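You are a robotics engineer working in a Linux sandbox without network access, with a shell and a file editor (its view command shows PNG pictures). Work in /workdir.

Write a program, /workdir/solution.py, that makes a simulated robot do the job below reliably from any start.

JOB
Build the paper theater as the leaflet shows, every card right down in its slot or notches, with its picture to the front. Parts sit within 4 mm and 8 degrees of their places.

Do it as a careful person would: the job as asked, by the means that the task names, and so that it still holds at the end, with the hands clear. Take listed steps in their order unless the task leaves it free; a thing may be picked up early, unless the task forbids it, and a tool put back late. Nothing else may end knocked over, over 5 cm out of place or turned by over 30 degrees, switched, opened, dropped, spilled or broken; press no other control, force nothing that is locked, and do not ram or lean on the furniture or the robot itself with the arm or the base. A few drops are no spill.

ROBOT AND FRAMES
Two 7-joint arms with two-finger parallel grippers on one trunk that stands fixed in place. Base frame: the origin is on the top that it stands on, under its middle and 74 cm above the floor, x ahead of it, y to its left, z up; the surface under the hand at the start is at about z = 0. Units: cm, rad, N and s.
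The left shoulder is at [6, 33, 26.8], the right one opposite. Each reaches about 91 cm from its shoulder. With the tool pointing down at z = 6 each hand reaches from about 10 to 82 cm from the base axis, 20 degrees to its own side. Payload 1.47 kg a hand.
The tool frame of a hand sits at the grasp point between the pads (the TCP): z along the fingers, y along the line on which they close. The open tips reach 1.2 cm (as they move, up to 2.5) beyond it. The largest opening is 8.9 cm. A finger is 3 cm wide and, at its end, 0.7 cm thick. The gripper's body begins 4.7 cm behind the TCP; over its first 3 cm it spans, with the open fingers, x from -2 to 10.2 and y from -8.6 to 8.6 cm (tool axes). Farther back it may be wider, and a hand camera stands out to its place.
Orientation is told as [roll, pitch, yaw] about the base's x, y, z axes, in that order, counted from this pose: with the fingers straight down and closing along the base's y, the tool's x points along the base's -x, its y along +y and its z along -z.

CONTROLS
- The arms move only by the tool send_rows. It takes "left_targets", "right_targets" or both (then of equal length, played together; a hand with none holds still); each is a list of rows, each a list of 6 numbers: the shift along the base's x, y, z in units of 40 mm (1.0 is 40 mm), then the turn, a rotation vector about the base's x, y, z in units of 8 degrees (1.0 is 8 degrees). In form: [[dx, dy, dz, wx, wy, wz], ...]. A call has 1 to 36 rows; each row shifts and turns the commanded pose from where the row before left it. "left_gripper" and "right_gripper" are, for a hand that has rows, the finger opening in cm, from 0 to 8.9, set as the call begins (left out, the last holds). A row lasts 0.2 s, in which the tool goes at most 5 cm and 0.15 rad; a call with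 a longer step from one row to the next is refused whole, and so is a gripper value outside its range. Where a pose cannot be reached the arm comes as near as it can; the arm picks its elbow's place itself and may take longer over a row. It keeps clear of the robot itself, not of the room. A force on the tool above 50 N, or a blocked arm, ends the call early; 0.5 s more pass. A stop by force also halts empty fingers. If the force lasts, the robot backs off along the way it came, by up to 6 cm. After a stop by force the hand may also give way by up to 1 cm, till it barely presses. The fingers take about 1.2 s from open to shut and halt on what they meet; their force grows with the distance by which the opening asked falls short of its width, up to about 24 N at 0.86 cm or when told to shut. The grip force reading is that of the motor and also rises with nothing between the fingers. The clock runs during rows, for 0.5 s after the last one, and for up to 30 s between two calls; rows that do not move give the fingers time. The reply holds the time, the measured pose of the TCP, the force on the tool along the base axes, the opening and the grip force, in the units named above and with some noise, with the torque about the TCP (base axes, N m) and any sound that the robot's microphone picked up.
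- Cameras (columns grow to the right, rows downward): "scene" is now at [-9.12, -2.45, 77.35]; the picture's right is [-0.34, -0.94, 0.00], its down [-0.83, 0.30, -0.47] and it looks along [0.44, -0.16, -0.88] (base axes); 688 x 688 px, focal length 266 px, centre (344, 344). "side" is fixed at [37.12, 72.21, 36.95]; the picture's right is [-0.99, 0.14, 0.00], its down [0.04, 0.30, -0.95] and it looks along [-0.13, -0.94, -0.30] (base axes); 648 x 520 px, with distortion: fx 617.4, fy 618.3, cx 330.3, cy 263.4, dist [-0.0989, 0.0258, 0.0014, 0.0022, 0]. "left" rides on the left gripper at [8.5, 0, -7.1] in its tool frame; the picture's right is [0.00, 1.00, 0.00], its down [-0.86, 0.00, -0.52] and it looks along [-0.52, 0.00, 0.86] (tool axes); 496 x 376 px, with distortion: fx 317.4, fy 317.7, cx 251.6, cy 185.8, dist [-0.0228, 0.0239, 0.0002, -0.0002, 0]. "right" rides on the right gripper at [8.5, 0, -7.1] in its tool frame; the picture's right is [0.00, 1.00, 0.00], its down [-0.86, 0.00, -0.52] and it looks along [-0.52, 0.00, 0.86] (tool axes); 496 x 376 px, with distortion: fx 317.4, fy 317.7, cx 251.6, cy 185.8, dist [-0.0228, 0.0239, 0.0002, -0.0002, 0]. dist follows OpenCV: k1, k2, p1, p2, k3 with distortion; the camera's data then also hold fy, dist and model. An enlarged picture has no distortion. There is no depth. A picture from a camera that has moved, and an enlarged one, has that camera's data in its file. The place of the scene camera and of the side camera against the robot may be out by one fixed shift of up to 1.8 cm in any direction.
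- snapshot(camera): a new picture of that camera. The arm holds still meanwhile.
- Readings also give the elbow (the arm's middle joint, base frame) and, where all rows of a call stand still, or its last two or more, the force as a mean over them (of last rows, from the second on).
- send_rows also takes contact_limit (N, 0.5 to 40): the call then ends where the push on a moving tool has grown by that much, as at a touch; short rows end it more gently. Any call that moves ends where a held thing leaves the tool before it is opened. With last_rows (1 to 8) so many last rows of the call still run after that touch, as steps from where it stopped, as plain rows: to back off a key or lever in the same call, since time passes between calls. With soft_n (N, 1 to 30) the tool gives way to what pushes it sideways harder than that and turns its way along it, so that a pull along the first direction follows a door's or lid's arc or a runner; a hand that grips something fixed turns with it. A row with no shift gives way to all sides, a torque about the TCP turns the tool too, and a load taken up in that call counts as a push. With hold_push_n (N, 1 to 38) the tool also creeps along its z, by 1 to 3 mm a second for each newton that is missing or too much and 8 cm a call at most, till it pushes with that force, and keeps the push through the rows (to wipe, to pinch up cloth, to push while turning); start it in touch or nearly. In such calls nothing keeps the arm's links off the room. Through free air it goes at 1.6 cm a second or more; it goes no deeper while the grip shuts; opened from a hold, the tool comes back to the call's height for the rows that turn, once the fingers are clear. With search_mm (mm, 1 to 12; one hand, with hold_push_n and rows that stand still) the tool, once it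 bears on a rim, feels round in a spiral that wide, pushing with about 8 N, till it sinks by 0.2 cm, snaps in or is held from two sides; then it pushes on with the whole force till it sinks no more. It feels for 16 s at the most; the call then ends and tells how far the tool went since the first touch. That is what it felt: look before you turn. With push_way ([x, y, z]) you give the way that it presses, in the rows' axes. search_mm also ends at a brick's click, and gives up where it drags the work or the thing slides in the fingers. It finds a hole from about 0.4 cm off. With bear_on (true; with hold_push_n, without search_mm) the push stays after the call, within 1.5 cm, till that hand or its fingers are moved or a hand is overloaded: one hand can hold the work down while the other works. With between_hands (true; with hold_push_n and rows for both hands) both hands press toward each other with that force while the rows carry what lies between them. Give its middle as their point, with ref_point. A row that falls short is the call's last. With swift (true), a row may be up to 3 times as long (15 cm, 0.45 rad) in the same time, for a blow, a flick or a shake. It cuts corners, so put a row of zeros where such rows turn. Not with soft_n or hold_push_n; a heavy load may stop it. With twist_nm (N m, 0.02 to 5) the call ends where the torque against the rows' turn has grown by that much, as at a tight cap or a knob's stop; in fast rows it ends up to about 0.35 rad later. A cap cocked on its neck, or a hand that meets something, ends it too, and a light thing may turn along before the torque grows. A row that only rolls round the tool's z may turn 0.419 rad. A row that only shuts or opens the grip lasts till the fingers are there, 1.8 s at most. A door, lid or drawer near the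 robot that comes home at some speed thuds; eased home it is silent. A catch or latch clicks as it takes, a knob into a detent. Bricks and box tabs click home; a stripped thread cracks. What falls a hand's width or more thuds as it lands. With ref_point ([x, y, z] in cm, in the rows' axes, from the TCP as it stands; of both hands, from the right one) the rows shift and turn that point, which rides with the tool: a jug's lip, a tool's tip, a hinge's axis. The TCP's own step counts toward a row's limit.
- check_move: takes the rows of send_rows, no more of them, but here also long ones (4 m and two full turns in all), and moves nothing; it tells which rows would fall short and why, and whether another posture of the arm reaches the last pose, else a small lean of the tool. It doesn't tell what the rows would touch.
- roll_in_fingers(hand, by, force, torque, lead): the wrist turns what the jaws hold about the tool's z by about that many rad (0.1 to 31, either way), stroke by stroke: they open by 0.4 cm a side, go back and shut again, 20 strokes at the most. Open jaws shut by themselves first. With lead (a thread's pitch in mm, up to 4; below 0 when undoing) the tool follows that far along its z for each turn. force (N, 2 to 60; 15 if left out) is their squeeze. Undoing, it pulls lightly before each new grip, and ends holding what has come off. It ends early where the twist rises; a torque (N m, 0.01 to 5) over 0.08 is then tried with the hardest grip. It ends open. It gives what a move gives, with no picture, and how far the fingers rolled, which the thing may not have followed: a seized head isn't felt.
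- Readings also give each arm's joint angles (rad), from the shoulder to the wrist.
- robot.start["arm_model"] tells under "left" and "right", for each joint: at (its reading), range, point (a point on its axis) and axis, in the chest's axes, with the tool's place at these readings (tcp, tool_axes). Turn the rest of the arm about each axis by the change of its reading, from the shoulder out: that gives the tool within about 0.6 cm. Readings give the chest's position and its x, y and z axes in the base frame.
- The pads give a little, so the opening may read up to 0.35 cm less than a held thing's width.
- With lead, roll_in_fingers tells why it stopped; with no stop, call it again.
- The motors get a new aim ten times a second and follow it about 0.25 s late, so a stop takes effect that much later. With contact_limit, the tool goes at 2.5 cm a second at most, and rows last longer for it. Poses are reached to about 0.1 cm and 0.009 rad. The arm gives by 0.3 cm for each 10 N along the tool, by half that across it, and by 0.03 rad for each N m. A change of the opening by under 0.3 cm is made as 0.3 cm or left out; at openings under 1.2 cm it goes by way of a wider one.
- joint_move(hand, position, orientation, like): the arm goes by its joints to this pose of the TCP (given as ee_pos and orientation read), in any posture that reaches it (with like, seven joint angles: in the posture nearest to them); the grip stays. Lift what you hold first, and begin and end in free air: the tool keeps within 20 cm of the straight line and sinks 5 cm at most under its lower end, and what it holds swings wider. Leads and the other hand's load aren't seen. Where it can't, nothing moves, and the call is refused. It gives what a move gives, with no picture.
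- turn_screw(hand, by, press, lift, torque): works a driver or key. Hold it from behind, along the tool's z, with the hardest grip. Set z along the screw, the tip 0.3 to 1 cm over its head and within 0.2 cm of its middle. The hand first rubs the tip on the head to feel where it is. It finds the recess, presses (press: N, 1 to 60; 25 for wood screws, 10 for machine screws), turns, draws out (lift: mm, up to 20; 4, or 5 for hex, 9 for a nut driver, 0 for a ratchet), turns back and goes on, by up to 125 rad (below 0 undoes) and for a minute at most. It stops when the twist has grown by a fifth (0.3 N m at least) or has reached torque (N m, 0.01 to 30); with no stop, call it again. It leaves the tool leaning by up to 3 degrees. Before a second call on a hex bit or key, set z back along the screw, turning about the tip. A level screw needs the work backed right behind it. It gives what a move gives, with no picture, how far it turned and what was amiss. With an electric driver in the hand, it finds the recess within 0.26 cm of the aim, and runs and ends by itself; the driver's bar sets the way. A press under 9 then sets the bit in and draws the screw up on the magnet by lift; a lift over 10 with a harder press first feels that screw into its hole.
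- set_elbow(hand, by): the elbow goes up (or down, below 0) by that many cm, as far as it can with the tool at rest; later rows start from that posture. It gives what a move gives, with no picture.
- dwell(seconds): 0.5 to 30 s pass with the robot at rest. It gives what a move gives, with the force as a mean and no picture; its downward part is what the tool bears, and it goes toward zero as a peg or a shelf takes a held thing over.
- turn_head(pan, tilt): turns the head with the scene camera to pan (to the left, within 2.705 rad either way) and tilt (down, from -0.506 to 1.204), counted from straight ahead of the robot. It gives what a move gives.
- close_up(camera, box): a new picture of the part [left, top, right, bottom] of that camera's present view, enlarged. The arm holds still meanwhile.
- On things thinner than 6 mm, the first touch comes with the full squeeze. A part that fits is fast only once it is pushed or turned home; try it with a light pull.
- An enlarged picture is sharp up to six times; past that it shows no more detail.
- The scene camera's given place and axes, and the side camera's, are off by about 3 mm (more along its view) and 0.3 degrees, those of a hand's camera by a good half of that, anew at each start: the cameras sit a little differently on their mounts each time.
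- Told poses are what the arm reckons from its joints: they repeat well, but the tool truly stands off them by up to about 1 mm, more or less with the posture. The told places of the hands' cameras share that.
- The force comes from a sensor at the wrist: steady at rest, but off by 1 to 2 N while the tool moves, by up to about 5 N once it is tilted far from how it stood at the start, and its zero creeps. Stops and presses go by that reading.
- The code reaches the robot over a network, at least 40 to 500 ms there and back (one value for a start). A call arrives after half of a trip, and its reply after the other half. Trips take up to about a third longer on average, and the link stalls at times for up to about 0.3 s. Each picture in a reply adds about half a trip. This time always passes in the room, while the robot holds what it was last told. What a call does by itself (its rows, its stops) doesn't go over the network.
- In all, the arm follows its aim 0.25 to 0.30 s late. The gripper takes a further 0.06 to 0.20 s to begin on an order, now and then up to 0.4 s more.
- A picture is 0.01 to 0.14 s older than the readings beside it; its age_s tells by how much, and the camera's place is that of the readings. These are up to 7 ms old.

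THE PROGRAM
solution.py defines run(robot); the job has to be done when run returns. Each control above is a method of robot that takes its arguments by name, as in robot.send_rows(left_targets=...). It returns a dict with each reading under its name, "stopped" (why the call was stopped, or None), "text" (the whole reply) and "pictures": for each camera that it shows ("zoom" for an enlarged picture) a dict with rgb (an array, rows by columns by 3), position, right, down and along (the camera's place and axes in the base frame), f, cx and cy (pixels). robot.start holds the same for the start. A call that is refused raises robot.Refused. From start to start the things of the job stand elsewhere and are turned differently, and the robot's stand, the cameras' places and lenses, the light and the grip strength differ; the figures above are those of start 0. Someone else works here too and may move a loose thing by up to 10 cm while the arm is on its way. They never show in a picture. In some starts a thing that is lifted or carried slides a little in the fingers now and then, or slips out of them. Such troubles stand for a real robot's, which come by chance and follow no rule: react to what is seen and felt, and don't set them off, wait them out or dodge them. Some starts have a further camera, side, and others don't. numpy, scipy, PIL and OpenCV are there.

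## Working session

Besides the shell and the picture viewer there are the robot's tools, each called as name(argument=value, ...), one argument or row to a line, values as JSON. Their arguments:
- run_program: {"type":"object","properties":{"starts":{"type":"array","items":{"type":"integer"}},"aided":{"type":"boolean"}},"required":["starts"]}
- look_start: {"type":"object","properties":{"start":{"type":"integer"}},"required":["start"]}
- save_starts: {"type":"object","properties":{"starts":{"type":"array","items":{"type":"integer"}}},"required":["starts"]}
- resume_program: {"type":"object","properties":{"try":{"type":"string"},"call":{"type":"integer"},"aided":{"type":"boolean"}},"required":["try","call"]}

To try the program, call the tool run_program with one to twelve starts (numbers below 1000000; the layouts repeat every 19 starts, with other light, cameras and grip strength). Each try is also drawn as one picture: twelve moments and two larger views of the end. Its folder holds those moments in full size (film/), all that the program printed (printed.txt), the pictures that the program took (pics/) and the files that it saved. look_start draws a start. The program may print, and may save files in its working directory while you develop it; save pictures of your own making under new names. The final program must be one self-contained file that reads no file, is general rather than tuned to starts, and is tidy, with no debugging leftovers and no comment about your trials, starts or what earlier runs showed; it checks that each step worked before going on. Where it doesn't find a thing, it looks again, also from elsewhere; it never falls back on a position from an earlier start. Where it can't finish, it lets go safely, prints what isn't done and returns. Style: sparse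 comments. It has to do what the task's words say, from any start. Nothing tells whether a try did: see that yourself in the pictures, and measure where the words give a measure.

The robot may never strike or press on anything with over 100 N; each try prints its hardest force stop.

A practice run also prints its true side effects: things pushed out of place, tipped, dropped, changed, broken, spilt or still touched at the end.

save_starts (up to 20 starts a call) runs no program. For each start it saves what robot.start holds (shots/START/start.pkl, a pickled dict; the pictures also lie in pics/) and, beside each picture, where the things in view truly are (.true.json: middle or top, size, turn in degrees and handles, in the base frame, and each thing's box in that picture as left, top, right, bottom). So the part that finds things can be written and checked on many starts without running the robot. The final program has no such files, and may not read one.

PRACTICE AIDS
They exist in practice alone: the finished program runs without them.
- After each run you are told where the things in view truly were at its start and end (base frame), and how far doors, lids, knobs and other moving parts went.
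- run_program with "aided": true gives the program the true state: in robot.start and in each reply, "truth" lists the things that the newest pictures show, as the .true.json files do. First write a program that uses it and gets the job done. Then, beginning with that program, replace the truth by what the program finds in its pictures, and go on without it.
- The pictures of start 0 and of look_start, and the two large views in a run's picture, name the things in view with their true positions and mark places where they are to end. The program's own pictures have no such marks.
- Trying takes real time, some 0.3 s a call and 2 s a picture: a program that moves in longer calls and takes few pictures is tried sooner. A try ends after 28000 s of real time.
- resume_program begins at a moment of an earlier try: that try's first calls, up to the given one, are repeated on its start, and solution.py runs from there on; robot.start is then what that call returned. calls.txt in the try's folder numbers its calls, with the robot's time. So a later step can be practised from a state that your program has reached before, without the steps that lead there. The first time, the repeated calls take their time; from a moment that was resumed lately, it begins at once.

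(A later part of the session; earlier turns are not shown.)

```bash
cd /workdir && ls src dev && wc -l src/* && cat src/e_job.py
```

```text
dev:
an.py
brief.sh
cards.pkl
cards_rect.py
cards_rect2.py
ds.py
ed.py
feedstat.py
keep.py
kin0.py
kin1.py
layouts.py
lib0.py
mk.py
mont.py
p1.py
p2.py
p3.py
r_find.sh
ref.pkl
rl.py
slots.py
t_band.py
t_cmd.py
t_edge.py
t_face.py
t_fg.py
t_find.py
t_hb.py
t_head.py
t_insp.py
t_insp2.py
t_jm.py
t_plan.py
t_reach.py
t_reach2.py
t_ref.py
t_res.py
t_rim.py
t_route.py
t_salv.py
t_search.py
t_see.py
t_show.py
t_show2.py
t_verd.py
v_look.py
wrap.py
x_data.py
x_drop.py
x_fric.py
x_fric2.py
x_insp.py
x_jm.py
x_jm2.py
x_lift.py
x_pics.py
x_probe.py
x_soft.py
x_step.py

src:
a_kit.py
b_arm.py
c_vision.py
c_vision2.py
c_vision3.py
d_rig.py
e_job.py
   306 src/a_kit.py
   344 src/b_arm.py
   316 src/c_vision.py
   281 src/c_vision2.py
   312 src/c_vision3.py
   117 src/d_rig.py
   688 src/e_job.py
  2364 total


# ---------------------------------------------------------------- getting about

class Mover:
    """Moves the arms, one at a time, and keeps track of the card that one of them carries."""

    def __init__(self, robot):
        self.rig = Rig(robot)
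        self.base, self.holders, self.cards = make_kit()
        self.boards = [self.base, *self.holders]
        self.planner = Planner(robot.start, self.base, self.cards)
        self.hand, self.card, self.hold = None, None, None
        self.trail = []

    def load(self, hand):
        """Points of the card that a hand carries, in its tool frame."""
        if self.card is not None and hand == self.hand:
            return apply(self.hold, self.card.points[::5])
        return None

    def note_place(self, card, pose):
        self.trail = [apply(pose, card.centre) * (1, 1, 0), *self.trail[:1]]

    def check_grip(self):
        self.note_place(self.card, self.rig.tool(self.hand) @ self.hold)
        if self.rig.opening(self.hand) < 0.12:
            self.card.berth, self.card = None, None
            raise Trouble("the card has slipped out of the fingers")

    def clear_upward(self, hand):
        """Lifts a hand, and what it holds, above the cards."""
        lowest = self.planner.gaps(hand, self.rig.joints(hand)[None], self.load(hand))[2][0]
        if lowest < CRUISE - 2:
            self.rig.rise(hand, CRUISE - lowest)

    def swing(self, hand, posture, halvings=2):
        """Goes by the joints; a refused move is halved, and in the end gone in a straight line."""
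        pose = self.planner.arms[hand].tool_poses(posture[None])[0]
        try:
            return self.rig.swing(hand, pose, posture)
        except Trouble:
            if not halvings:
                return self.rig.line(hand, [pose])
            return all(self.swing(hand, q, halvings - 1) for q in ((self.rig.joints(hand) + posture) / 2, posture))

    def travel(self, hand, posture):
        if np.abs(self.rig.joints(hand) - posture).max() < 0.03:
            return
        self.clear_upward(hand)
        load = self.load(hand)
        for q in self.planner.route(hand, self.rig.joints(hand), posture, knuckles(self.rig.opening(hand)) if load is None else load):
            arrived = self.swing(hand, q)
            if load is not None:
                self.check_grip()
            if not (arrived or self.rig.felt_a_drop() and self.swing(hand, q)):
                raise OutOfReach(f"the {hand} arm was stopped on its way")

    def park(self, *hands):
        for hand in hands:
            if np.abs(self.rig.joints(hand) - PARKED).max() > 0.3:
                self.travel(hand, PARKED)

    def go(self, hand, station):
        self.park(other_hand(hand))
        self.travel(hand, station.posture)

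    def descend(self, hand, pose, plumb=0.4):
        """Goes down to a pose in free air; after a plumb stretch the arm's error is steady and can be allowed for."""
        for _ in range(2):
            if self.rig.line(hand, [shift(z=plumb) @ pose, pose], 0.5, 5, rest=1):
                self.rig.aim[hand] = self.rig.tool(hand)
                return
            self.rig.rise(hand, 0.5)
        raise Trouble("the hand met something on its way down")


# ---------------------------------------------------------------- looking

TABLE = ((30, -5), (24, 58))
BALL = 1.15 * np.vstack([np.eye(3), -np.eye(3), corners((-0.58, 0.58) * 3)])
# Bearings from which to look for a fallen card, and how sure of its pose one must be to stop after them.
HUNT_ROUNDS = (((90, 270), 1.3), ((0, 180), 1.05), ((45, 135, 270), 0.9), ((90, 225, 315), 0.75))


class Surveyor(Mover):
    """Finds the boards, the cameras' errors and fallen cards."""

    def __init__(self, robot):
        super().__init__(robot)
        self.mount_error = {hand: np.eye(4) for hand in HANDS}
        self.head_error = {hand: np.eye(4) for hand in HANDS}
        self.overview = None

    def standing(self):
        return [card for card in self.cards if card.berth]

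    def cards_on(self, board):
        return [(card, card.berth.local) for card in self.standing() if card.berth.board is board]

    def own_view(self, hand):
        """A hand camera's picture, without what the fingers and their card hide."""
        view, tool = self.rig.snapshot(hand), self.rig.tool(hand)
        view.pose = view.pose @ self.mount_error[hand]
        solids = hand_solids(tool, self.rig.opening(hand), 14)
        if self.load(hand) is not None:
            solids += card_solids(self.card, tool @ self.hold, lean=0)
        return view.behind(solids)

    def head_view(self, points, hand):
        """An enlarged picture from the head, placed as a hand's readings have it."""
        view = self.rig.close_up(apply(inverse(self.head_error[hand]), points))
        view.pose = self.head_error[hand] @ view.pose
        return view

    def table_view(self, points):
        """A picture from the head without what the arms hide."""
        spheres = np.vstack([arm.spheres(self.rig.joints(hand)[None])[0] for hand, arm in self.planner.arms.items()])
        return self.head_view(points, HANDS[0]).behind([centre + radius * BALL for *centre, radius in spheres])

    def search(self, view, board):
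        """Looks for a board in a picture: anywhere at first, later round its last place."""
        last, cards = board.pose, self.cards_on(board)
        guesses = list(board_guesses(view, board, *(TABLE if last is None else (last[:2, 3], (13, 13))), 3))
        fits = []
        for guess in guesses + ([] if last is None else [last]):
            for _ in range(3):
                guess = guess @ turn(z=np.pi)
                if last is not None and abs(wrap(yaw_of(guess) - yaw_of(last))) > 1.2:
                    continue
                fit = fit_board(view, board, guess, cards, 2)
                guess = levelled(fit.pose) if fit.quality > 0.65 else guess
                if fit.quality > 0.65 + 8 / (fit.count + 1) and (last is not None or self.is_known_by_its_cards(view, fit, cards)):
                    fits.append(fit)
        if fits:
            best = max(fits, key=lambda fit: fit.quality + fit.count / 500 - 0.4 * is_a_slot_off(view, board, fit.pose, cards))
            board.pose, board.just_found = levelled(best.pose), True
        return bool(fits)

    @staticmethod
    def is_known_by_its_cards(view, fit, cards):
        if not cards:
            return fit.quality > 0.8 and fit.count > 70
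        card, local = max(cards, key=lambda item: item[0].height)
        share, in_sight = max(tint_share(view, card, fit.pose @ local @ turn(x=lean)) for lean in (-0.06, 0, 0.06))
        return share > 0.35 and in_sight > 0.6

    def lookouts(self, near):
        """Pictures of the table, from the head and then from the hands."""
        for x, y in near:
            yield self.table_view(corners((x - 24, x + 24, y - 30, y + 30, 0, 2)))
        for x, y in near:
            for hand in sorted(HANDS, key=lambda hand: -y * self.planner.arms[hand].side):
                poses = [shift(x, y, 36) @ turn(z=yaw) @ shift(-12) @ TOOL_DOWN for yaw in np.radians([0, 60, -60, 180])]
                try:
                    self.go(hand, self.planner.best_station(hand, poses))
                except OutOfReach:
                    continue
                if self.load(hand) is None:
                    self.rig.fingers(hand, WIDE_OPEN)
                yield self.own_view(hand)

    def find(self, *boards):
        self.park(*HANDS)
        near = [board.pose[:2, 3] for board in boards if board.pose is not None]
        missing = list(boards)
        for view in self.lookouts(near or [(30, -5), (30, 25), (28, -38)]):
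            missing = [board for board in missing if not self.search(view, board)]
            if not missing:
                return
        raise Trouble(f"the {missing[0].name} was not found")

    def find_again(self, board):
        """A board that turns out to have stayed put keeps its pose, even if the next looks at it are poor."""
        last = board.pose
        self.find(board)
        if are_close(last, board.pose, 0.4, 0.025):
            board.pose, board.vouched_for = last, True

    def check_boards(self):
        """Looks from the head whether the boards still stand where they did."""
        self.park(*HANDS)
        view = self.table_view(np.vstack([apply(board.pose, corners((-11, 11, -9, 9, 0, 0))) for board in self.boards]))
        for board in self.boards:
            if fit_board(view, board, board.pose, self.cards_on(board), 0).quality < 0.55:
                with contextlib.suppress(Trouble):
                    self.find_again(board)

    def look(self, hand, board):
        """Takes a board's pose anew from the hand above it."""
        view, last = self.own_view(hand), board.pose
        for reach in (0, 1.5):
            fit = fit_board(view, board, last, self.cards_on(board), reach)
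            if fit.quality > (0.7 if board.just_found or not reach else 0.85) and fit.count > 10:
                board.pose, board.just_found = levelled(fit.pose), False
                return
        if not board.vouched_for:
            raise Moved(board)

    def calibrate_mount(self, hand):
        """Turns the hand above the bare base, which shows how its camera truly sits."""
        base = self.base
        x, y = base.pose[:2, 3]
        poses = [shift(max(x, 20), y, 22) @ turn(z=yaw) @ TOOL_DOWN for yaw in np.radians([0, 90, 180, 270])]
        posture = self.planner.best_station(hand, poses).posture
        self.park(other_hand(hand))
        self.rig.fingers(hand, WIDE_OPEN)
        views = []
        for roll in (-2.3, -0.77, 0.77, 2.3):
            self.travel(hand, np.r_[posture[:6], roll])
            self.rig.pause(hand)
            views.append(self.own_view(hand))
        for view in views[::-1]:
            fits = [fit_board(view, base, base.pose @ turn(z=yaw), [], 3) for yaw in (0, np.pi)]
            error, fit = camera_fix(views, base, levelled(max(fits, key=lambda fit: fit.quality).pose))
            if fit.quality > 0.8:
                self.mount_error[hand], base.pose = self.mount_error[hand] @ error, fit.pose
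                return
        raise Moved(base)

    def base_from_head(self):
        """Where the head camera, as it is told to sit, sees the bare base."""
        self.park(*HANDS)
        view = self.rig.close_up(apply(self.base.pose, corners((-14, 14, -11, 11, 0, 2))))
        fit = fit_board(view, self.base, self.base.pose, [], 3)
        for _ in range(3):
            fit = refine(view, fit.pose, board_edges(self.base, view.eye(fit.pose)), WOOD, (1, 1, 1, 1e-3, 1e-3, 0.01))
        if fit.quality < 0.7:
            raise Moved(self.base)
        return fit.pose

    def calibrate(self, hand):
        """Ties a hand's camera and the head camera to that hand's readings."""
        before = self.base_from_head()
        self.calibrate_mount(hand)
        after = self.base_from_head()
        if norm(after[:2, 3] - before[:2, 3]) > 0.3 or norm(rotvec(inverse(before) @ after)) > 0.02:
            raise Moved(self.base)
        self.head_error[hand] = self.base.pose @ inverse(after)
        return True

    def sighting(self, view, middle, viewer=None):
        spheres = [MAST_SPHERES]
        for hand, arm in self.planner.arms.items():
            spheres.append(arm.spheres(self.rig.joints(hand)[None])[0, (arm.links < 6) | (hand != viewer)])
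        return Sighting(view, self.boards, self.standing(), np.vstack(spheres) + (0, 0, 0, 1.2), middle)

    def survey(self):
        """Takes the view of the whole table, by which other things are later told from a fallen card."""
        self.find(*self.holders)
        self.overview = self.sighting(self.head_view(corners((-10, 55, -55, 50, 0, 0)), HANDS[0]), np.array([25, 0, 0]))
        return True

    def nearer_hand(self, place):
        return min(HANDS, key=lambda hand: norm(self.planner.arms[hand].points[0] - place))

    def hand_sightings(self, hand, aim, bearings):
        """Sightings of a place along bearings that count from the slots of the nearest board."""
        yaw = yaw_of(min(self.boards, key=lambda board: norm(board.pose[:3, 3] - aim)).pose)
        self.rig.fingers(hand, WIDE_OPEN)
        for bearing in bearings:
            station = self.planner.view_station(hand, aim, yaw + deg(bearing))
            if station.posture is not None:
                with contextlib.suppress(OutOfReach):
                    self.go(hand, station)
                    self.rig.pause(hand)
                    yield self.sighting(self.own_view(hand), aim, hand)

    def astray(self):
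        """Looks at the theater from the front; gives the cards that no longer show at their seats."""
        self.check_boards()
        middle = apply(self.base.pose, (0, 0, 5))
        marks = {card: [] for card in self.cards if card.home}
        for sighting in self.hand_sightings(self.nearer_hand(middle), middle, (50, 90, 130)):
            fit = fit_board(sighting.view, self.base, self.base.pose, self.cards_on(self.base), 0)
            if fit.quality > 0.65:
                self.base.pose = levelled(fit.pose)
                for card in marks:
                    marks[card] += rim_marks(sighting.view, card, [other for other in self.standing() if other is not card])
        return [card for card, shows in marks.items() if len(shows) > 12 and np.mean(shows) < 0.75]

    def hunt(self, card, middle, doubted):
        """Looks round a place from ever more sides; gives how sure it is, the card's pose and the sightings."""
        hunt, aim = Hunt(card, middle, self.boards, self.overview), middle
        hand = self.nearer_hand(middle)
        self.park(*HANDS)
        hunt.add(self.sighting(self.head_view(middle + corners((-22, 22, -22, 22, 0, 0)), hand), middle))
        for bearings, wanted in HUNT_ROUNDS:
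            for sighting in self.hand_sightings(hand, aim * (1, 1, 0) + (0, 0, 2), bearings):
                hunt.add(sighting)
            pose, rank, lead = hunt.verdict(self.standing(), doubted)
            sureness, centre = rank + min(lead, 0.4), apply(pose, card.centre)
            if sureness > wanted and norm((centre - aim)[:2]) < 10 and len(hunt.sightings) > 1:
< truncated lines 373-446 >
...d")
        except (Moved, OutOfReach):
            raise
        except Trouble:
            self.tried.plans.append(plan)
            card.berth = None
            raise
        self.lift(berth.depth + 0.7)

    def fit_held(self, view, tool):
        """Fits the held card, which may have slid; a fallen one may also face the other way."""
        card, fits = self.card, []
        guesses = [(np.eye(4), 0.7, 0.08)] + [(shift(z=down) @ turn(y=angle), 1.6, 0.2)
                                              for down in (0, 1.2) for angle in (0, 0.3, -0.3)]
        for hold in [self.hold] if card.facing_known else [self.hold, self.hold @ turn(z=np.pi)]:
            tries = []
            for guess, reach, swing in guesses:
                tries.append(fit_card(view, card, tool @ guess @ hold, reach, swing))
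                if tries[-1].quality > 0.93:
                    break
            fits.append(max(tries, key=lambda fit: fit.quality))
        if card.facing_known:
            return fits[0]
        return max(fits, key=lambda fit: fit.quality + 0.2 * (shows_a_picture(view, card, fit.pose) == (view.eye(fit.pose)[1] < 0)))

    def show(self):
        """Holds the card up to the head camera, if need be both ways round, to see how it sits in the fingers."""
        hand, card = self.hand, self.card
        ends = [self.rig.joints(hand)] + ([self.plan.landing.station.posture] if self.plan.landing.berth else [])
        for show in sorted(self.planner.show_stations(hand, self.load(hand)), key=lambda show: norm(show.posture - ends).sum()):
            self.go(hand, show)
            self.rig.pause(hand)
            self.check_grip()
            tool = self.rig.tool(hand)
            around = corners((-card.half_width - 3, card.half_width + 3, 0, 0, -3.5, card.height + 2))
            fit = self.fit_held(self.head_view(apply(tool @ self.hold, around), hand).behind(hand_solids(tool, 0.3)), tool)
            if fit.quality > 0.75:
                self.hold = inverse(tool) @ (self.unbiased(tool, fit.pose) if card.facing_known else fit.pose)
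                card.facing_known = True
                return
        raise Trouble("the head camera does not make out the card in the fingers")

    def unbiased(self, tool, seen):
        """Where a freshly taken card seems only a little off, it is the head camera's place that is corrected."""
        off = inverse(tool @ self.plan.hold) @ seen
        aside, _, rise = off[:3, 3]
        if self.tried.poses or self.tried.misses or abs(aside) > 0.35 or not -0.33 < rise < 0.6 or norm(rotvec(off)) > 0.012:
            return seen
        correction = shift(*-seen[:3, :3] @ (0.6 * aside, 0, rise))
        self.head_error[self.hand] = correction @ self.head_error[self.hand]
        return correction @ seen

    def tool_for(self, pose):
        return pose @ inverse(self.hold)

    def height_above(self, pose):
        """How far the held card is above a pose."""
        return (inverse(pose) @ self.rig.tool(self.hand) @ self.hold)[2, 3]

    def slant(self, berth):
        """How a card leans as it enters: a long foot goes in by one corner, and the slot guides the rest."""
        if not berth.is_slot or self.card.half_foot < 5:
            return np.eye(4)
        corner = math.copysign(self.card.half_foot, apply(inverse(self.hold), (1, 0, 0))[0])
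        return shift(corner) @ turn(y=0.4 / corner) @ shift(-corner)

    def push(self, path, limit, goal, enough):
        """Pushes the card along a path, and again after a stop while that gains ground; gives its height above a goal."""
        above = np.inf
        while True:
            through = self.rig.line(self.hand, [self.tool_for(pose) for pose in path], 0.12, limit)
            self.check_grip()
            before, above, path = above, self.height_above(goal), path[-1:]
            if through or not enough < above < before - 0.05:
                return above

    def feed_in(self, berth, goal, early):
        """Pushes the card to a goal; where it lands on a rim, lifts it and tries a little aside."""
        slant, rim = self.slant(berth), berth.depth - early
        inward, entry = 0.35 * np.sign(slant[2, 0]), max(rim - 0.55, 0.1)
        for aside in SLOT_TRIES if berth.is_slot else NOTCH_TRIES:
            aim = goal @ shift(*aside)
            path = [aim @ shift(inward, 0, rim + 0.6) @ slant, aim @ shift(z=0 if early else -0.3)]
            if any(aside):
                self.descend(self.hand, shift(z=0.2) @ self.tool_for(path[0]), 0.3)
            if inward:
                corner = self.push([path[0], aim @ shift(inward, 0, entry) @ slant], 3.5, goal @ slant, entry + 0.15)
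                path[:1] = aim @ shift(z=entry) @ slant, aim @ shift(z=max(rim - 0.9, 0))
            if not inward or corner < rim - 0.2:
                above = self.push(path, 8, goal, 0.15 if early else 0.25)
                if above < min(0.7, rim - 0.27):
                    return above
            above = self.height_above(goal)
            self.rig.rise(self.hand, max(rim + 1.1 + slant[2, 3] - above, 0.5), 0.5)
            if above > rim + slant[2, 3] + 0.45:
                raise Trouble("the card has slid in the fingers")
        raise Trouble("the card does not go in")

    def place(self, landing):
        hand, card, berth, release = self.hand, self.card, landing.berth, landing.release
        self.go(hand, landing.station)
        self.rig.pause(hand)
        self.check_grip()
        self.look(hand, berth.board)
        early = release[2, 3]
        self.descend(hand, self.tool_for(berth.pose @ release @ shift(z=berth.depth - early + 1.2) @ self.slant(berth)))
        self.look(hand, berth.board)
        above = early + self.feed_in(berth, berth.pose @ release, early)
        self.rig.fingers(hand, RELEASE_OPENING)
        pushed_squarely = abs(inverse(self.hold)[0, 3]) < 5
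        card.berth, card.home, self.card = berth, berth in card.seats and abs(above) < 0.25 and pushed_squarely, None
        self.rig.rise(hand, 3, 0.6)
        self.clear_upward(hand)

    def press_home(self, card):
        """Presses on a card's top with shut fingertips, and feels whether it is right down."""
        hand, hold, station = self.planner.press_plan(card, {hand: self.rig.joints(hand) for hand in HANDS})
        self.rig.fingers(hand, 0)
        self.go(hand, station)
        self.look(hand, self.base)
        self.tried.presses += 1
        touching = card.berth.pose @ inverse(hold)
        self.rig.line(hand, [shift(z=card.berth.depth + 0.6) @ touching], 0.5, 5, rest=1)
        for force in (4, 10):
            self.rig.line(hand, [shift(z=-0.6) @ touching], 0.12, force)
            above = self.rig.tool(hand)[2, 3] - touching[2, 3]
            if above < 0.2:
                break
        self.rig.rise(hand, 2, 0.6)
        self.clear_upward(hand)
        if abs(above) > SEATED:
            self.note_place(card, card.berth.pose)
            card.berth = None
            raise Trouble("the card is not right down in its place")
        card.home = True
        return above

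    def lay_down(self):
        """Lays the held card flat on the table."""
        hand, terrain = self.hand, Terrain(self.boards, self.standing(), [self.overview])
        station = laying_station(self.planner, terrain, self.card, hand, self.hold)
        self.go(hand, station)
        self.rig.line(hand, [station.low], 0.5, 4)
        self.check_grip()
        self.rig.fingers(hand, 3)
        self.card = None
        self.rig.line(hand, [self.rig.aim[hand] @ shift(z=-7)], 1)
        self.clear_upward(hand)

    def put_down(self, card):
        """Sets the held card in its seat; if it does not go in as it is held, in a holder, or else on the table."""
        misses = self.tried.misses
        landing = self.planner.landing(card, self.hand, self.hold, card.seats if misses < 2 else [], card.rests if misses < 4 else [])
        if landing.berth is not self.plan.landing.berth:
            self.tried.plans.append(self.plan)
        if landing.berth:
            self.place(landing)
        else:
            self.lay_down()

    def berth_at(self, card, pose):
        """The seat or the holder's slot in which a card stands upright at this pose, if any."""
        for seat in card.seats:
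            if card.mismatch(pose, seat.pose) < (1.2 if self.tried.presses < 2 else 0.35) and self.tried.presses < 4:
                return seat
        origin = self.tried.origin
        for holder in self.holders:
            local = inverse(holder.pose) @ pose
            for _, v, _ in holder.slots:
                places = [shift(local[0, 3], v, 0.5) @ turn(z=yaw) for yaw in (0, np.pi)]
                for place in sorted(places, key=lambda place: place[0, 0] * -origin.local[0, 0]):
                    if card.mismatch(local, place) < 0.4 + 0.04 * card.height:
                        return Berth(holder, place, origin.depth)
        return None

    def seize(self, card, grasp):
        """Moves the open fingers over the edge of a fallen card, and lifts it."""
        self.plan = plan = grasp.plan
        hand = plan.hand
        self.tried.tools.append((hand, grasp.tool))
        self.rig.fingers(hand, grasp.opening)
        self.go(hand, plan.pick)
        self.descend(hand, plan.pick.low)
        if not self.rig.line(hand, [grasp.tool], 0.3, 4):
            self.rig.aim[hand] = self.rig.tool(hand)
            self.rig.line(hand, [self.rig.aim[hand] @ shift(z=-0.12)])
        short = (inverse(self.rig.tool(hand)) @ grasp.tool)[2, 3]
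        if not self.shut_on(card, hand, shift(z=short) @ plan.hold, grasp.opening):
            self.rig.line(hand, [plan.pick.low], 0.5)
            raise Trouble("the fingers did not close on the fallen card")
        self.lift(4)

    def drag(self, slide):
        """Slides a lying card along under the fingertips."""
        hand, first = slide.hand, slide.tools[0]
        self.tried.tools.append((hand, first))
        self.rig.fingers(hand, slide.opening)
        self.go(hand, slide.station)
        self.descend(hand, shift(z=2) @ first)
        if not self.rig.line(hand, [shift(z=-1.5) @ first], 0.2, 6):
            level = shift(z=self.rig.aim[hand][2, 3] - first[2, 3])
            self.rig.wipe(hand, level @ slide.tools[1:], 0.4)
        self.rig.rise(hand, 2, 0.5)
        self.clear_upward(hand)

    def recover(self, card):
        """Finds a lost card, and takes it up or gets it to where it can be taken."""
        pose, sightings = self.locate(card, self.tried.poses)
        self.tried.poses.append(pose)
        self.trail = []
        self.note_place(card, pose)
        card.berth = self.berth_at(card, pose)
        if card.berth:
            card.facing_known &= card.berth in card.seats or are_close(card.berth.pose, self.tried.origin.pose, 3, 0.1)
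            return
        card.facing_known = False
        terrain = Terrain(self.boards, self.standing(), [self.overview, *sightings], apply(pose, card.fine))
        salvage = Salvage(self.planner, card, pose, terrain, self.tried.tools)
        grasp = salvage.grasp()
        is_easy = grasp.plan and grasp.plan.landing.berth and grasp.cost - grasp.plan.landing.cost < 11
        slide = None if is_easy else salvage.slide()
        if slide:
            self.drag(slide)
            self.note_place(card, slide.motion @ pose)
        elif grasp.plan:
            self.seize(card, grasp)
        else:
            raise Trouble("no hand gets at the fallen card")

    def advance(self, card):
        """Takes a card a stage nearer home from wherever it has got to; tells whether it is there."""
        if self.card is None and card.berth is None:
            self.recover(card)
        elif self.card is None and card.berth in card.seats:
            self.press_home(card)
        else:
            try:
                if self.card is None:
                    self.pick(card)
                if self.tried.misses < 5:
                    self.show()
                self.put_down(card)
            except Moved:
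                raise
            except Trouble as trouble:
                self.tried.misses += 1
                if isinstance(trouble, OutOfReach):
                    self.tried.plans.append(self.plan)
                raise
        return card.home

    def persist(self, step, *arguments):
        """Repeats a step until it tells that it is through."""
        last, moved = "it took too many attempts", None
        for _ in range(ATTEMPTS):
            try:
                for board in self.boards:
                    board.vouched_for = False
                if moved:
                    self.find_again(moved)
                    moved = None
                if step(*arguments):
                    return
            except Moved as trouble:
                moved = trouble.board
            except Trouble as trouble:
                last = str(trouble)
        raise GivenUp(last)

    def prepare(self):
        self.park(*HANDS)
        self.rig.face_the_table()
        self.find(*self.boards)
        for hand in HANDS:
            self.persist(self.calibrate, hand)
        self.persist(self.survey)

    def put_right(self):
        """Presses home what has been jolted out of its seat; if that does not help, it counts as fallen."""
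        for presses in (0, 2):
            astray = self.astray()
            if not astray:
                return
            for card in astray:
                self.tried, self.trail = Record(card, presses), []
                self.note_place(card, card.berth.pose)
                card.home, card.berth = False, None if presses else card.berth
                try:
                    self.persist(self.advance, card)
                except GivenUp:
                    if self.card is not None:
                        raise

    def build(self):
        self.prepare()
        for card in self.cards:
            self.tried = Record(card)
            self.persist(self.advance, card)
            if self.tried.poses or card.name in INSPECTED_AFTER:
                with contextlib.suppress(Trouble):
                    self.put_right()
        if not all(card.home for card in self.cards):
            raise GivenUp("a card has left its place and could not be put back")

    def withdraw(self):
        """Lays down any card that is still held, and takes the hands away."""
        if self.card is not None:
            with contextlib.suppress(Trouble):
                self.lay_down()
        for hand in HANDS:
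            with contextlib.suppress(Trouble):
                self.park(hand)


def run(robot):
    builder = Builder(robot)
    try:
        builder.build()
    except (Trouble, GivenUp) as trouble:
        missing = ", ".join(card.name for card in builder.cards if not card.home)
        print(f"Not finished, because {trouble}. Not in place: {missing}.")
    builder.withdraw()
```

```bash
cd /workdir && sed -n 278,362p src/e_job.py
```

```text
                for card in marks:
                    marks[card] += rim_marks(sighting.view, card, [other for other in self.standing() if other is not card])
        return [card for card, shows in marks.items() if len(shows) > 12 and np.mean(shows) < 0.75]

    def hunt(self, card, middle, doubted):
        """Looks round a place from ever more sides; gives how sure it is, the card's pose and the sightings."""
        hunt, aim = Hunt(card, middle, self.boards, self.overview), middle
        hand = self.nearer_hand(middle)
        self.park(*HANDS)
        hunt.add(self.sighting(self.head_view(middle + corners((-22, 22, -22, 22, 0, 0)), hand), middle))
        for bearings, wanted in HUNT_ROUNDS:
            for sighting in self.hand_sightings(hand, aim * (1, 1, 0) + (0, 0, 2), bearings):
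                hunt.add(sighting)
            pose, rank, lead = hunt.verdict(self.standing(), doubted)
            sureness, centre = rank + min(lead, 0.4), apply(pose, card.centre)
            if sureness > wanted and norm((centre - aim)[:2]) < 10 and len(hunt.sightings) > 1:
                break
            aim = centre if sureness > 0.7 else middle
        return sureness, pose, hunt.sightings

    def locate(self, card, doubted):
        """Hunts for a card where it was last held, then before that, then all over the table."""
        places = self.trail + [np.array([x, y, 0.0]) for x, y in ((14, 0), (30, 25), (30, -28), (40, 0))]
        self.check_boards()
        results = []
        for count, middle in enumerate(places):
            results.append(self.hunt(card, middle, doubted))
            sureness, pose, sightings = max(results, key=lambda result: result[0])
            if sureness > max(0.8 - 0.07 * count, 0.55):
                return pose, sightings
        raise GivenUp(f"the {card.name} has dropped and was not found")


# ---------------------------------------------------------------- the job

SEATED = 0.3
ATTEMPTS = 40
INSPECTED_AFTER = ("fence", "cloud hanger")
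SLOT_TRIES = [(0, 0), (0, 0.11), (0, -0.11), (0.22, 0.05), (-0.22, -0.05), (0, 0.22), (0, -0.22),
              (-0.22, 0.1), (0.22, -0.1)]
NOTCH_TRIES = [(0, 0), (0.25, 0), (-0.25, 0), (0, 0.25), (0, -0.25)]


class Record:
    """What has been tried with the card at hand."""

    def __init__(self, card, presses=0):
        self.plans, self.tools, self.poses = [], [], []
        self.misses, self.presses = 0, presses
        self.origin = card.rests[0]


class Builder(Surveyor):
    """Takes each card to its place."""

    def __init__(self, robot):
        super().__init__(robot)
        self.plan = self.tried = None

    def shut_on(self, card, hand, hold, opening):
        """Shuts the fingers; tells whether they hold a card, which may still be askew between them."""
        self.rig.fingers(hand, 0)
        if not 0.12 < self.rig.opening(hand) < max(0.7, opening - 0.8):
            self.rig.fingers(hand, opening)
            return False
        self.hand, self.card, self.hold, self.tried.misses = hand, card, hold, 0
        return True

    def lift(self, gently):
        self.rig.rise(self.hand, gently, 0.4)
        self.check_grip()
        self.card.berth = None
        self.clear_upward(self.hand)
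        self.check_grip()

    def pick(self, card):
        self.plan = plan = self.planner.plan(card, self.tried.plans)
        hand, berth = plan.hand, card.berth
        self.rig.fingers(hand, pick_opening(card))
        self.go(hand, plan.pick)
        self.look(hand, berth.board)
        self.tried.origin, self.trail = berth, []
        self.note_place(card, berth.pose)
        fingers_in = card.height - apply(inverse(plan.hold), corners(hand_boxes(0)[0]))[:, 2].min()
        try:
```

```bash
cd /workdir && cat src/a_kit.py; grep -n "def rim_marks" -A32 src/c_vision2.py; cat dev/t_insp2.py
```

```text
"""Builds the paper theater card by card, in the leaflet's order.

Lengths are in cm, angles in rad, poses are 4 x 4 matrices in the robot's base frame.
A card's or board's own frame has x to the right (seen from the front), y to the back
and z up, with the origin under its middle.
"""
import contextlib
import copy
import functools
import itertools
import math
from collections import namedtuple

import cv2
import numpy as np
from scipy.ndimage import gaussian_filter, gaussian_filter1d, maximum_filter1d, uniform_filter
from scipy.sparse import csr_matrix
from scipy.sparse.csgraph import dijkstra
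from scipy.spatial import KDTree
from scipy.spatial.transform import Rotation

HANDS = ("left", "right")
deg = math.radians


class Trouble(Exception):
    """A step did not work out."""


class GivenUp(Exception):
    """The job cannot be finished."""


class OutOfReach(Trouble):
    """An arm cannot get to a pose."""


class Moved(Trouble):
    """A board is not where it was last seen."""

    def __init__(self, board):
        super().__init__(f"the {board.name} is not where it was")
        self.board = board


# ---------------------------------------------------------------- geometry

def shift(x=0.0, y=0.0, z=0.0):
    pose = np.eye(4)
    pose[:3, 3] = x, y, z
    return pose


def turn(x=0.0, y=0.0, z=0.0):
    pose = np.eye(4)
    pose[:3, :3] = cv2.Rodrigues(np.array([x, y, z], float))[0]
    return pose


def nudge(move):
    return shift(*move[:3]) @ turn(*move[3:])


def planar(x, y, yaw):
    return shift(x, y) @ turn(z=yaw)


def yaw_of(pose):
    return math.atan2(pose[1, 0], pose[0, 0])


def levelled(pose):
    return planar(*pose[:2, 3], yaw_of(pose))


def wrap(angle):
    return (angle + np.pi) % (2 * np.pi) - np.pi


def are_close(pose, other, distance, angle):
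    off = inverse(pose) @ other
    return norm(off[:3, 3]) < distance and norm(rotvec(off)) < angle


def apply(pose, points):
    return np.asarray(points, float) @ pose[:3, :3].T + pose[:3, 3]


def inverse(pose):
    return np.linalg.inv(pose)


def rotvec(matrix):
    return Rotation.from_matrix(matrix[..., :3, :3]).as_rotvec()


def norm(vectors):
    return np.linalg.norm(vectors, axis=-1)


def upright(outline, y=0.0):
    outline = np.asarray(outline, float)
    return np.insert(outline, 1, y, axis=-1)


def corners(box):
    return np.array([[x, y, z] for x in box[0:2] for y in box[2:4] for z in box[4:6]])


# ---------------------------------------------------------------- the kit

HALF_THICK = 0.15
TAB = 1.5


def mirrored(half):
    return half + [(-u, z) for u, z in half[::-1] if u]


def tab(half_width):
    return [(half_width - 0.2, 0), (half_width, 0.2), (half_width, TAB)]


def notch(u, edge, depth, funnel):
    """A funnelled notch, counter-clockwise; depth is below 0 in a top edge."""
    way = np.sign(depth)
    side = [(0.18 + funnel, edge), (0.18, edge + way * funnel), (0.18, edge + depth)]
    return [(u - way * du, z) for du, z in side] + [(u + way * du, z) for du, z in side[::-1]]


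def arc(u, z, a, b, start, end, count):
    return [(u + a * math.cos(t), z + b * math.sin(t))
            for t in np.radians(np.linspace(start, end, count))]


def tall_outline(half_tab):
    return mirrored(tab(half_tab) + [(9.5, TAB), (9.5, 14)] + notch(8, 14, -1.2, 0.3))


def hill_outline():
    crest = [(u, 6.7 + 0.8 * math.sin(math.pi * (u + 1.4) / 7.6)) for u in np.linspace(8.8, -8.8, 17)]
    foot = tab(7) + [(8.8, TAB)]
    return foot + crest + [(-u, z) for u, z in foot[::-1]]


def fence_outline():
    half = tab(6) + [(8, TAB), (8, 2.1)]
    for u in np.arange(7.5, 0, -1.25):
        half += [(u + 0.31, 2.1), (u + 0.31, 3.3), (u, 3.7), (u - 0.31, 3.3), (u - 0.31, 2.1)]
    return mirrored(half + [(0.31, 2.1), (0.31, 3.3), (0, 3.7)])


def hanger_outline(bar, ornaments):
    below = []
    for u, shape in ornaments:
        below += [(u - 0.25, bar)] + [(u + du, z) for du, z in shape] + [(u + 0.25, bar)]
    return (notch(-8, bar, 0.5, 0.3) + below + notch(8, bar, 0.5, 0.3)
            + [(9.5, bar), (9.5, bar + 1.8), (-9.5, bar + 1.8), (-9.5, bar)])


ARCH_WINDOW = arc(0, 9.2, 7.4, 3.05, 180, 0, 15) + [(7.4, 2.35), (-7.4, 2.35)]
STAR = [(-0.25, 1.7), (-0.35, 1.5), (-1.14, 1.37), (-0.63, 0.77), (-0.7, 0), (0, 0.3),
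        (0.7, 0), (0.63, 0.77), (1.14, 1.37), (0.35, 1.5), (0.25, 1.7)]
MOON = arc(0, 1.4, 1.4, 1.4, 100, 440, 18)
CLOUD = (arc(0, 1.2, 1.1, 1.1, 103, 160, 4) + arc(-1.1, 0.8, 0.8, 0.8, 90, 270, 7)
         + arc(1.2, 0.7, 0.7, 0.7, -90, 90, 7) + arc(0, 1.2, 1.1, 1.1, 12, 77, 4))
PINE = mirrored(tab(1.2) + [(1.4, TAB), (1.4, 1.9), (0.5, 1.9), (0.5, 2.5), (2.7, 2.5), (1.4, 4.3),
                            (2.2, 4.3), (1.03, 6.1), (1.6, 6.1), (0, 9.3)])
COTTAGE = mirrored(tab(2) + [(2.5, TAB), (2.5, 4.5), (3.1, 4.5), (1.9, 6.9)])
COTTAGE[7:7] = [(1.5, 6.9), (1.5, 7.7), (0.85, 7.7), (0.85, 6.9)]
HEDGEHOG = (tab(1.7) + [(2.7, TAB), (3.25, 1.8), (2.95, 2.27), (3.38, 2.72), (2.95, 3.1), (3.25, 3.55),
                        (2.7, 3.77), (2.8, 4.3), (2.2, 4.4), (2.2, 4.95), (1.3, 5.2), (0.3, 5.4),
                        (-0.7, 5.1), (-1.7, 4.3), (-3.6, 3.25), (-3.6, 2.95), (-2.4, 2.1), (-2.4, TAB)]
            + [(-u, z) for u, z in tab(1.7)[::-1]])
TOADSTOOL = mirrored(tab(0.9) + [(1.1, TAB), (0.65, 4.1)] + arc(0, 4.1, 2.1, 2.2, 0, 82, 7))
RAIL = mirrored(notch(6, 0, 1.0, 0.4) + [(7.5, 0), (7.5, 3.4)] + notch(2.4, 3.4, -0.9, 0.28))

Grip = namedtuple("Grip", "u z lean cost")


class Board:
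    """The theater's base or a card holder: a slotted block; a slot is (u, v, half length)."""

    def __init__(self, name, half_depth, top, slots):
        self.name = name
        self.half_size = (10.5, half_depth)
        self.top = top
        self.slots = slots
        self.pose = None
        self.just_found = self.vouched_for = False


class Berth:
    """Where a card stands on a board, and how deep it goes in there."""

    def __init__(self, board, local, depth):
        self.board, self.local, self.depth = board, local, depth
        self.is_slot = local[2, 3] < board.top

    @property
    def pose(self):
        return self.board.pose @ self.local


class Card:
    """A part of the kit: its shape, its berths in the holders and in the theater, and where it is now."""

    def __init__(self, name, hue, outline, rests, seats, grips, releases=(np.eye(4),), window=None):
        self.name, self.hue, self.rests, self.seats = name, hue, rests, seats
        self.grips, self.releases = grips, releases
        self.berth, self.home, self.facing_known = rests[0], False, True
        self.is_like_wood = 15 < hue < 50
        self.loops = [np.array(loop, float) for loop in (outline, window) if loop]
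        u, z = self.loops[0].T
        self.height, self.half_width = z.max(), np.abs(u).max()
        self.crown, self.half_foot = u[z > self.height - 0.005].mean(), np.abs(u[z < 0.05]).max()
        self.mask = mask = np.zeros((150, 200), np.uint8)
        cv2.fillPoly(mask, [np.round(loop * 10 + (100, 0)).astype(np.int32) for loop in self.loops], 1)
        self.inside, self.fine = (upright(np.argwhere(mask[::step, ::step].T) * step / 10 - (10, 0)) for step in (6, 2))
        self.centre = self.fine.mean(0)
        self.points = np.vstack([self.inside, upright(outline_samples(self.loops, 0.6)[0]), upright(self.loops[0])])
        self.tree = KDTree(self.fine)
        self.strips = []
        for row in range(0, 150, 5):
            ends = np.flatnonzero(np.diff(np.r_[0, mask[row:row + 5].any(0), 0])) / 10 - 10.05
            self.strips += [(a, b, row / 10, min(row / 10 + 0.5, self.height)) for a, b in ends.reshape(-1, 2)]

    def mismatch(self, pose, other):
        """How far the card at one pose sticks out of itself at another."""
        return self.tree.query(apply(inverse(other) @ pose, self.points))[0].max()


def outline_samples(loops, step, margin=0.0):
    """Evenly spread points on counter-clockwise loops, and the outward normals there."""
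    points, normals = [], []
    for loop in loops:
        loop = np.asarray(loop, float)
        for a, b in zip(loop, np.roll(loop, -1, 0)):
            length = norm(b - a)
            if length > 2 * margin + 0.05:
                along = (b - a) / length
                count = max(1, round((length - 2 * margin) / step))
                for s in margin + (np.arange(count) + 0.5) * (length - 2 * margin) / count:
                    points.append(a + s * along)
                    normals.append((along[1], -along[0]))
    return np.array(points), np.array(normals)


def top_grips(z, places=(0,), lowest=0.0, cost=0.0):
    """Finger tips at height z of the card, upright or leaning in the card's plane."""
    return [Grip(u - 0.8 * math.sin(lean), max(z, lowest + 1.55 * abs(math.sin(lean))), lean,
                 cost + 0.25 * abs(u - places[0]) + 2.7 * abs(lean))
            for u in places for lean in np.radians([0, 15, -15, 28, -28, 40, -40])]


def end_grips(height_left, height_right):
    """Leaning grips at a card's ends, which keep the knuckles beside a taller neighbour."""
    return [Grip(side * u, z, side * deg(lean), cost)
            for u, lean, cost in ((8.3, 36, 0), (7.8, 45, 0.5), (8.5, 30, 0.35))
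            for side, z in ((-1, height_left), (1, height_right))]


def part_way(depth, tilt):
    """Where the night sky leaves the knuckles no room, a card is let go part way in, tilted forward."""
    return shift(z=TAB) @ turn(x=deg(tilt)) @ shift(z=-depth)


def make_kit():
    """The base, the two holders, and the cards in the leaflet's order."""
    base = Board("theater base", 7.6, 2.2, [(0, 6, 8.17), (0, 3.6, 7.17), (-4.6, 1.2, 1.37), (3.4, 1.2, 2.17),
                                            (-1.2, -1.2, 1.87), (5.6, -1.2, 1.07), (0, -3.6, 6.17), (0, -6, 7.67)])
    rows = [(0, v, 9.97) for v in (-7.2, -3.6, 0, 3.6, 7.2)]
    one, two = (Board(f"holder of the {tallest}", 8.8, 1.8, rows) for tallest in ("night sky", "stage arch"))

    def packed(holder, u, v):
        return [Berth(holder, shift(u, v, 0.5) @ turn(z=yaw), 1.3) for yaw in (0, np.pi)]

    def slot(u, v):
        return [Berth(base, shift(u, v, 0.7), TAB)]

    def across(u):
        return [Berth(base, shift(u, 0, 12.5) @ turn(z=deg(yaw)), 2.2) for yaw in (90, -90)]

    def hung(v, z):
        return [Berth(base, shift(0, v, z), 1.4)]

    rail_grips = top_grips(1.7, (0, 4.4, -4.4), 1.6)
    return base, (one, two), [
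        Card("night sky", 228, tall_outline(8), packed(one, 0, 7.2), slot(0, 6),
             top_grips(8.8) + top_grips(11.3, cost=4)),
        Card("hill", 165, hill_outline(), packed(two, 0, 3.6) + packed(one, 0, 7.2), slot(0, 3.6),
             end_grips(4.1, 3.7) + top_grips(6.7, (2.4,), cost=1), (np.eye(4), part_way(0.45, 7))),
        Card("pine tree", 125, PINE, packed(one, 5.2, 0), slot(-4.6, 1.2), top_grips(7.5), [part_way(0.8, 2)]),
        Card("cottage", 25, COTTAGE, packed(two, 4, -3.6), slot(3.4, 1.2), top_grips(5.4), [part_way(0.55, 5)]),
        Card("hedgehog", 22, HEDGEHOG, packed(one, -4.2, 0), slot(-1.2, -1.2), top_grips(3.2, (0.5,))),
        Card("toadstool", 10, TOADSTOOL, packed(two, -5, -3.6), slot(5.6, -1.2), top_grips(4.1)),
        Card("fence", 95, fence_outline(), packed(one, 0, -7.2), slot(0, -3.6), top_grips(1.85, (0, 3.75, -3.75), 1.8)),
        Card("stage arch", 345, tall_outline(7.5), packed(two, 0, 7.2), slot(0, -6),
             top_grips(10.3) + top_grips(11.6, cost=4), window=ARCH_WINDOW),
        Card("left rail", 32, RAIL, packed(two, 0, -7.2), across(-8), rail_grips),
        Card("right rail", 32, RAIL, packed(one, 0, -3.6), across(8), rail_grips),
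        Card("moon hanger", 48, hanger_outline(5.2, ((-2.6, STAR), (3, MOON))), packed(one, 0, 3.6),
             hung(2.4, 9.3), top_grips(3.4)),
        Card("cloud hanger", 262, hanger_outline(3.9, ((-4.8, CLOUD), (4.8, CLOUD))), packed(two, 0, 0),
             hung(-2.4, 10.6), top_grips(2.1, lowest=1.8)),
    ]
49:def rim_marks(view, card, others):
50-    """For those points of a standing card's pale top rim that are in sight, whether it shows there."""
51-    pose, eye = card.berth.pose, view.pose[:3, 3]
52-    rim = Edges(*map(upright, outline_samples(card.loops[:1], 0.2, 0.05)))
53-    points = rim.points[(facing(rim, view.eye(pose)) > 0.4) & (rim.points[:, 2] > 0.6 * card.height)]
54-    sight = apply(pose, points) - eye
55-    reach = np.min([reach for _, reach in known_hits(eye, (sight / norm(sight)[:, None])[None], [], others, MAST_SPHERES)], 0)
56-    colours, clear = view.sample(apply(pose, points[:, None] + np.arange(-13, 14)[:, None] * (0, 0.05, 0)))
57-    pale = np.log(colours @ PALE + 15)[clear.all(1) & (reach[0] > norm(sight))]
58-    marks = pale[:, 9:18] - np.minimum(pale[:, :9], pale[:, 18:]) > 0.15
59-    slack = round(1 + 0.24 * card.height) if card.berth.is_slot else 3
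60-    return list(max(marks.T[4 - slack:5 + slack], key=np.sum))
61-
62-
63-def grown(mask, size):
64-    return cv2.dilate(mask.astype(np.uint8), np.ones((size, size))) > 0
65-
66-
67-class Sighting:
68-    """A view compared with the known scene, at half its resolution."""
69-
70-    def __init__(self, view, boards, cards, spheres, middle):
71-        self.view, eye, lines = view, view.pose[:3, 3], sight_lines(view)
72-        self.depth = np.where(view.clear[::2, ::2], np.inf, 0).astype(np.float32)
73-        self.kinds = np.full(self.depth.shape, HIDING_KIND, np.uint8)
74-        for kind, reach in known_hits(eye, lines, boards, cards, spheres):
75-            self.kinds[reach < self.depth] = kind
76-            self.depth = np.minimum(self.depth, reach, dtype=np.float32)
77-        colours = np.log(cv2.GaussianBlur(view.rgb, (0, 0), 0.8) + 8)
78-        self.strange = self.strangeness(colours[::2, ::2], norm((eye + lines * self.depth[..., None] - middle)[..., :2]) < 26)
79-        slope = np.hypot(*(norm(cv2.Sobel(colours, -1, *way)) for way in ((1, 0), (0, 1)))) / 8
80-        slope = cv2.dilate(slope, np.ones((5, 5)))[::2, ::2]
81-        self.plain = (cv2.morphologyEx(self.kinds, cv2.MORPH_GRADIENT, np.ones((3, 3))) == 0) & (self.kinds < SLOT_KIND)
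import sys; sys.path.insert(0,'dev')
from rl import *
S=src(); base,holders,cards=S.make_kit(); T={}
for d in sorted(glob.glob('runs/034*')):
    R=Run(d.split('/')[-1])
    for when in ('fence','cloud hanger'):
        cs=cards[:7] if when=='fence' else cards; M={c:[[] for _ in range(5)] for c in cs}
        for f in R.fits:
            if f[0]!='insp' or f[3] in (270,'head') or f[2]!=when: continue
            v=S.View(R.pic(f[1])); v.pose=f[4]; v.clear=np.unpackbits(f[-1])[:v.clear.size].reshape(v.clear.shape)
            for c in cs: c.berth=c.seats[0]
            base.pose=S.levelled(S.fit_board(v,base,f[5],[(c,c.berth.local) for c in cs],0).pose)
            for c in cs:
                P=[np.eye(4),S.shift(z=-0.6),S.shift(z=-1.1)]+[S.inverse(S.shift(s*c.half_foot)@S.turn(y=s*min(0.25,0.55/c.half_foot))@S.shift(-s*c.half_foot)) for s in (1,-1)]
                for m,p in zip(M[c],P):
                    c.berth=S.Berth(base,c.seats[0].local@p,1)
                    try: m+=S.rim_marks(v,c,[o for o in cs if o is not c])
                    except Exception as e: print('EXC',c.name,str(e)[:80])
                c.berth=c.seats[0]
        for c in cs: T.setdefault((when,c.name),[]).append([np.mean(m) if len(m)>12 else np.nan for m in M[c]])
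for k,a in T.items():
    a=np.array(a); print('%-14s'%k[1],'%.2f |'%a[:,0].min(),' '.join('%.2f'%x for x in np.median(a[:,1:],0)))
```

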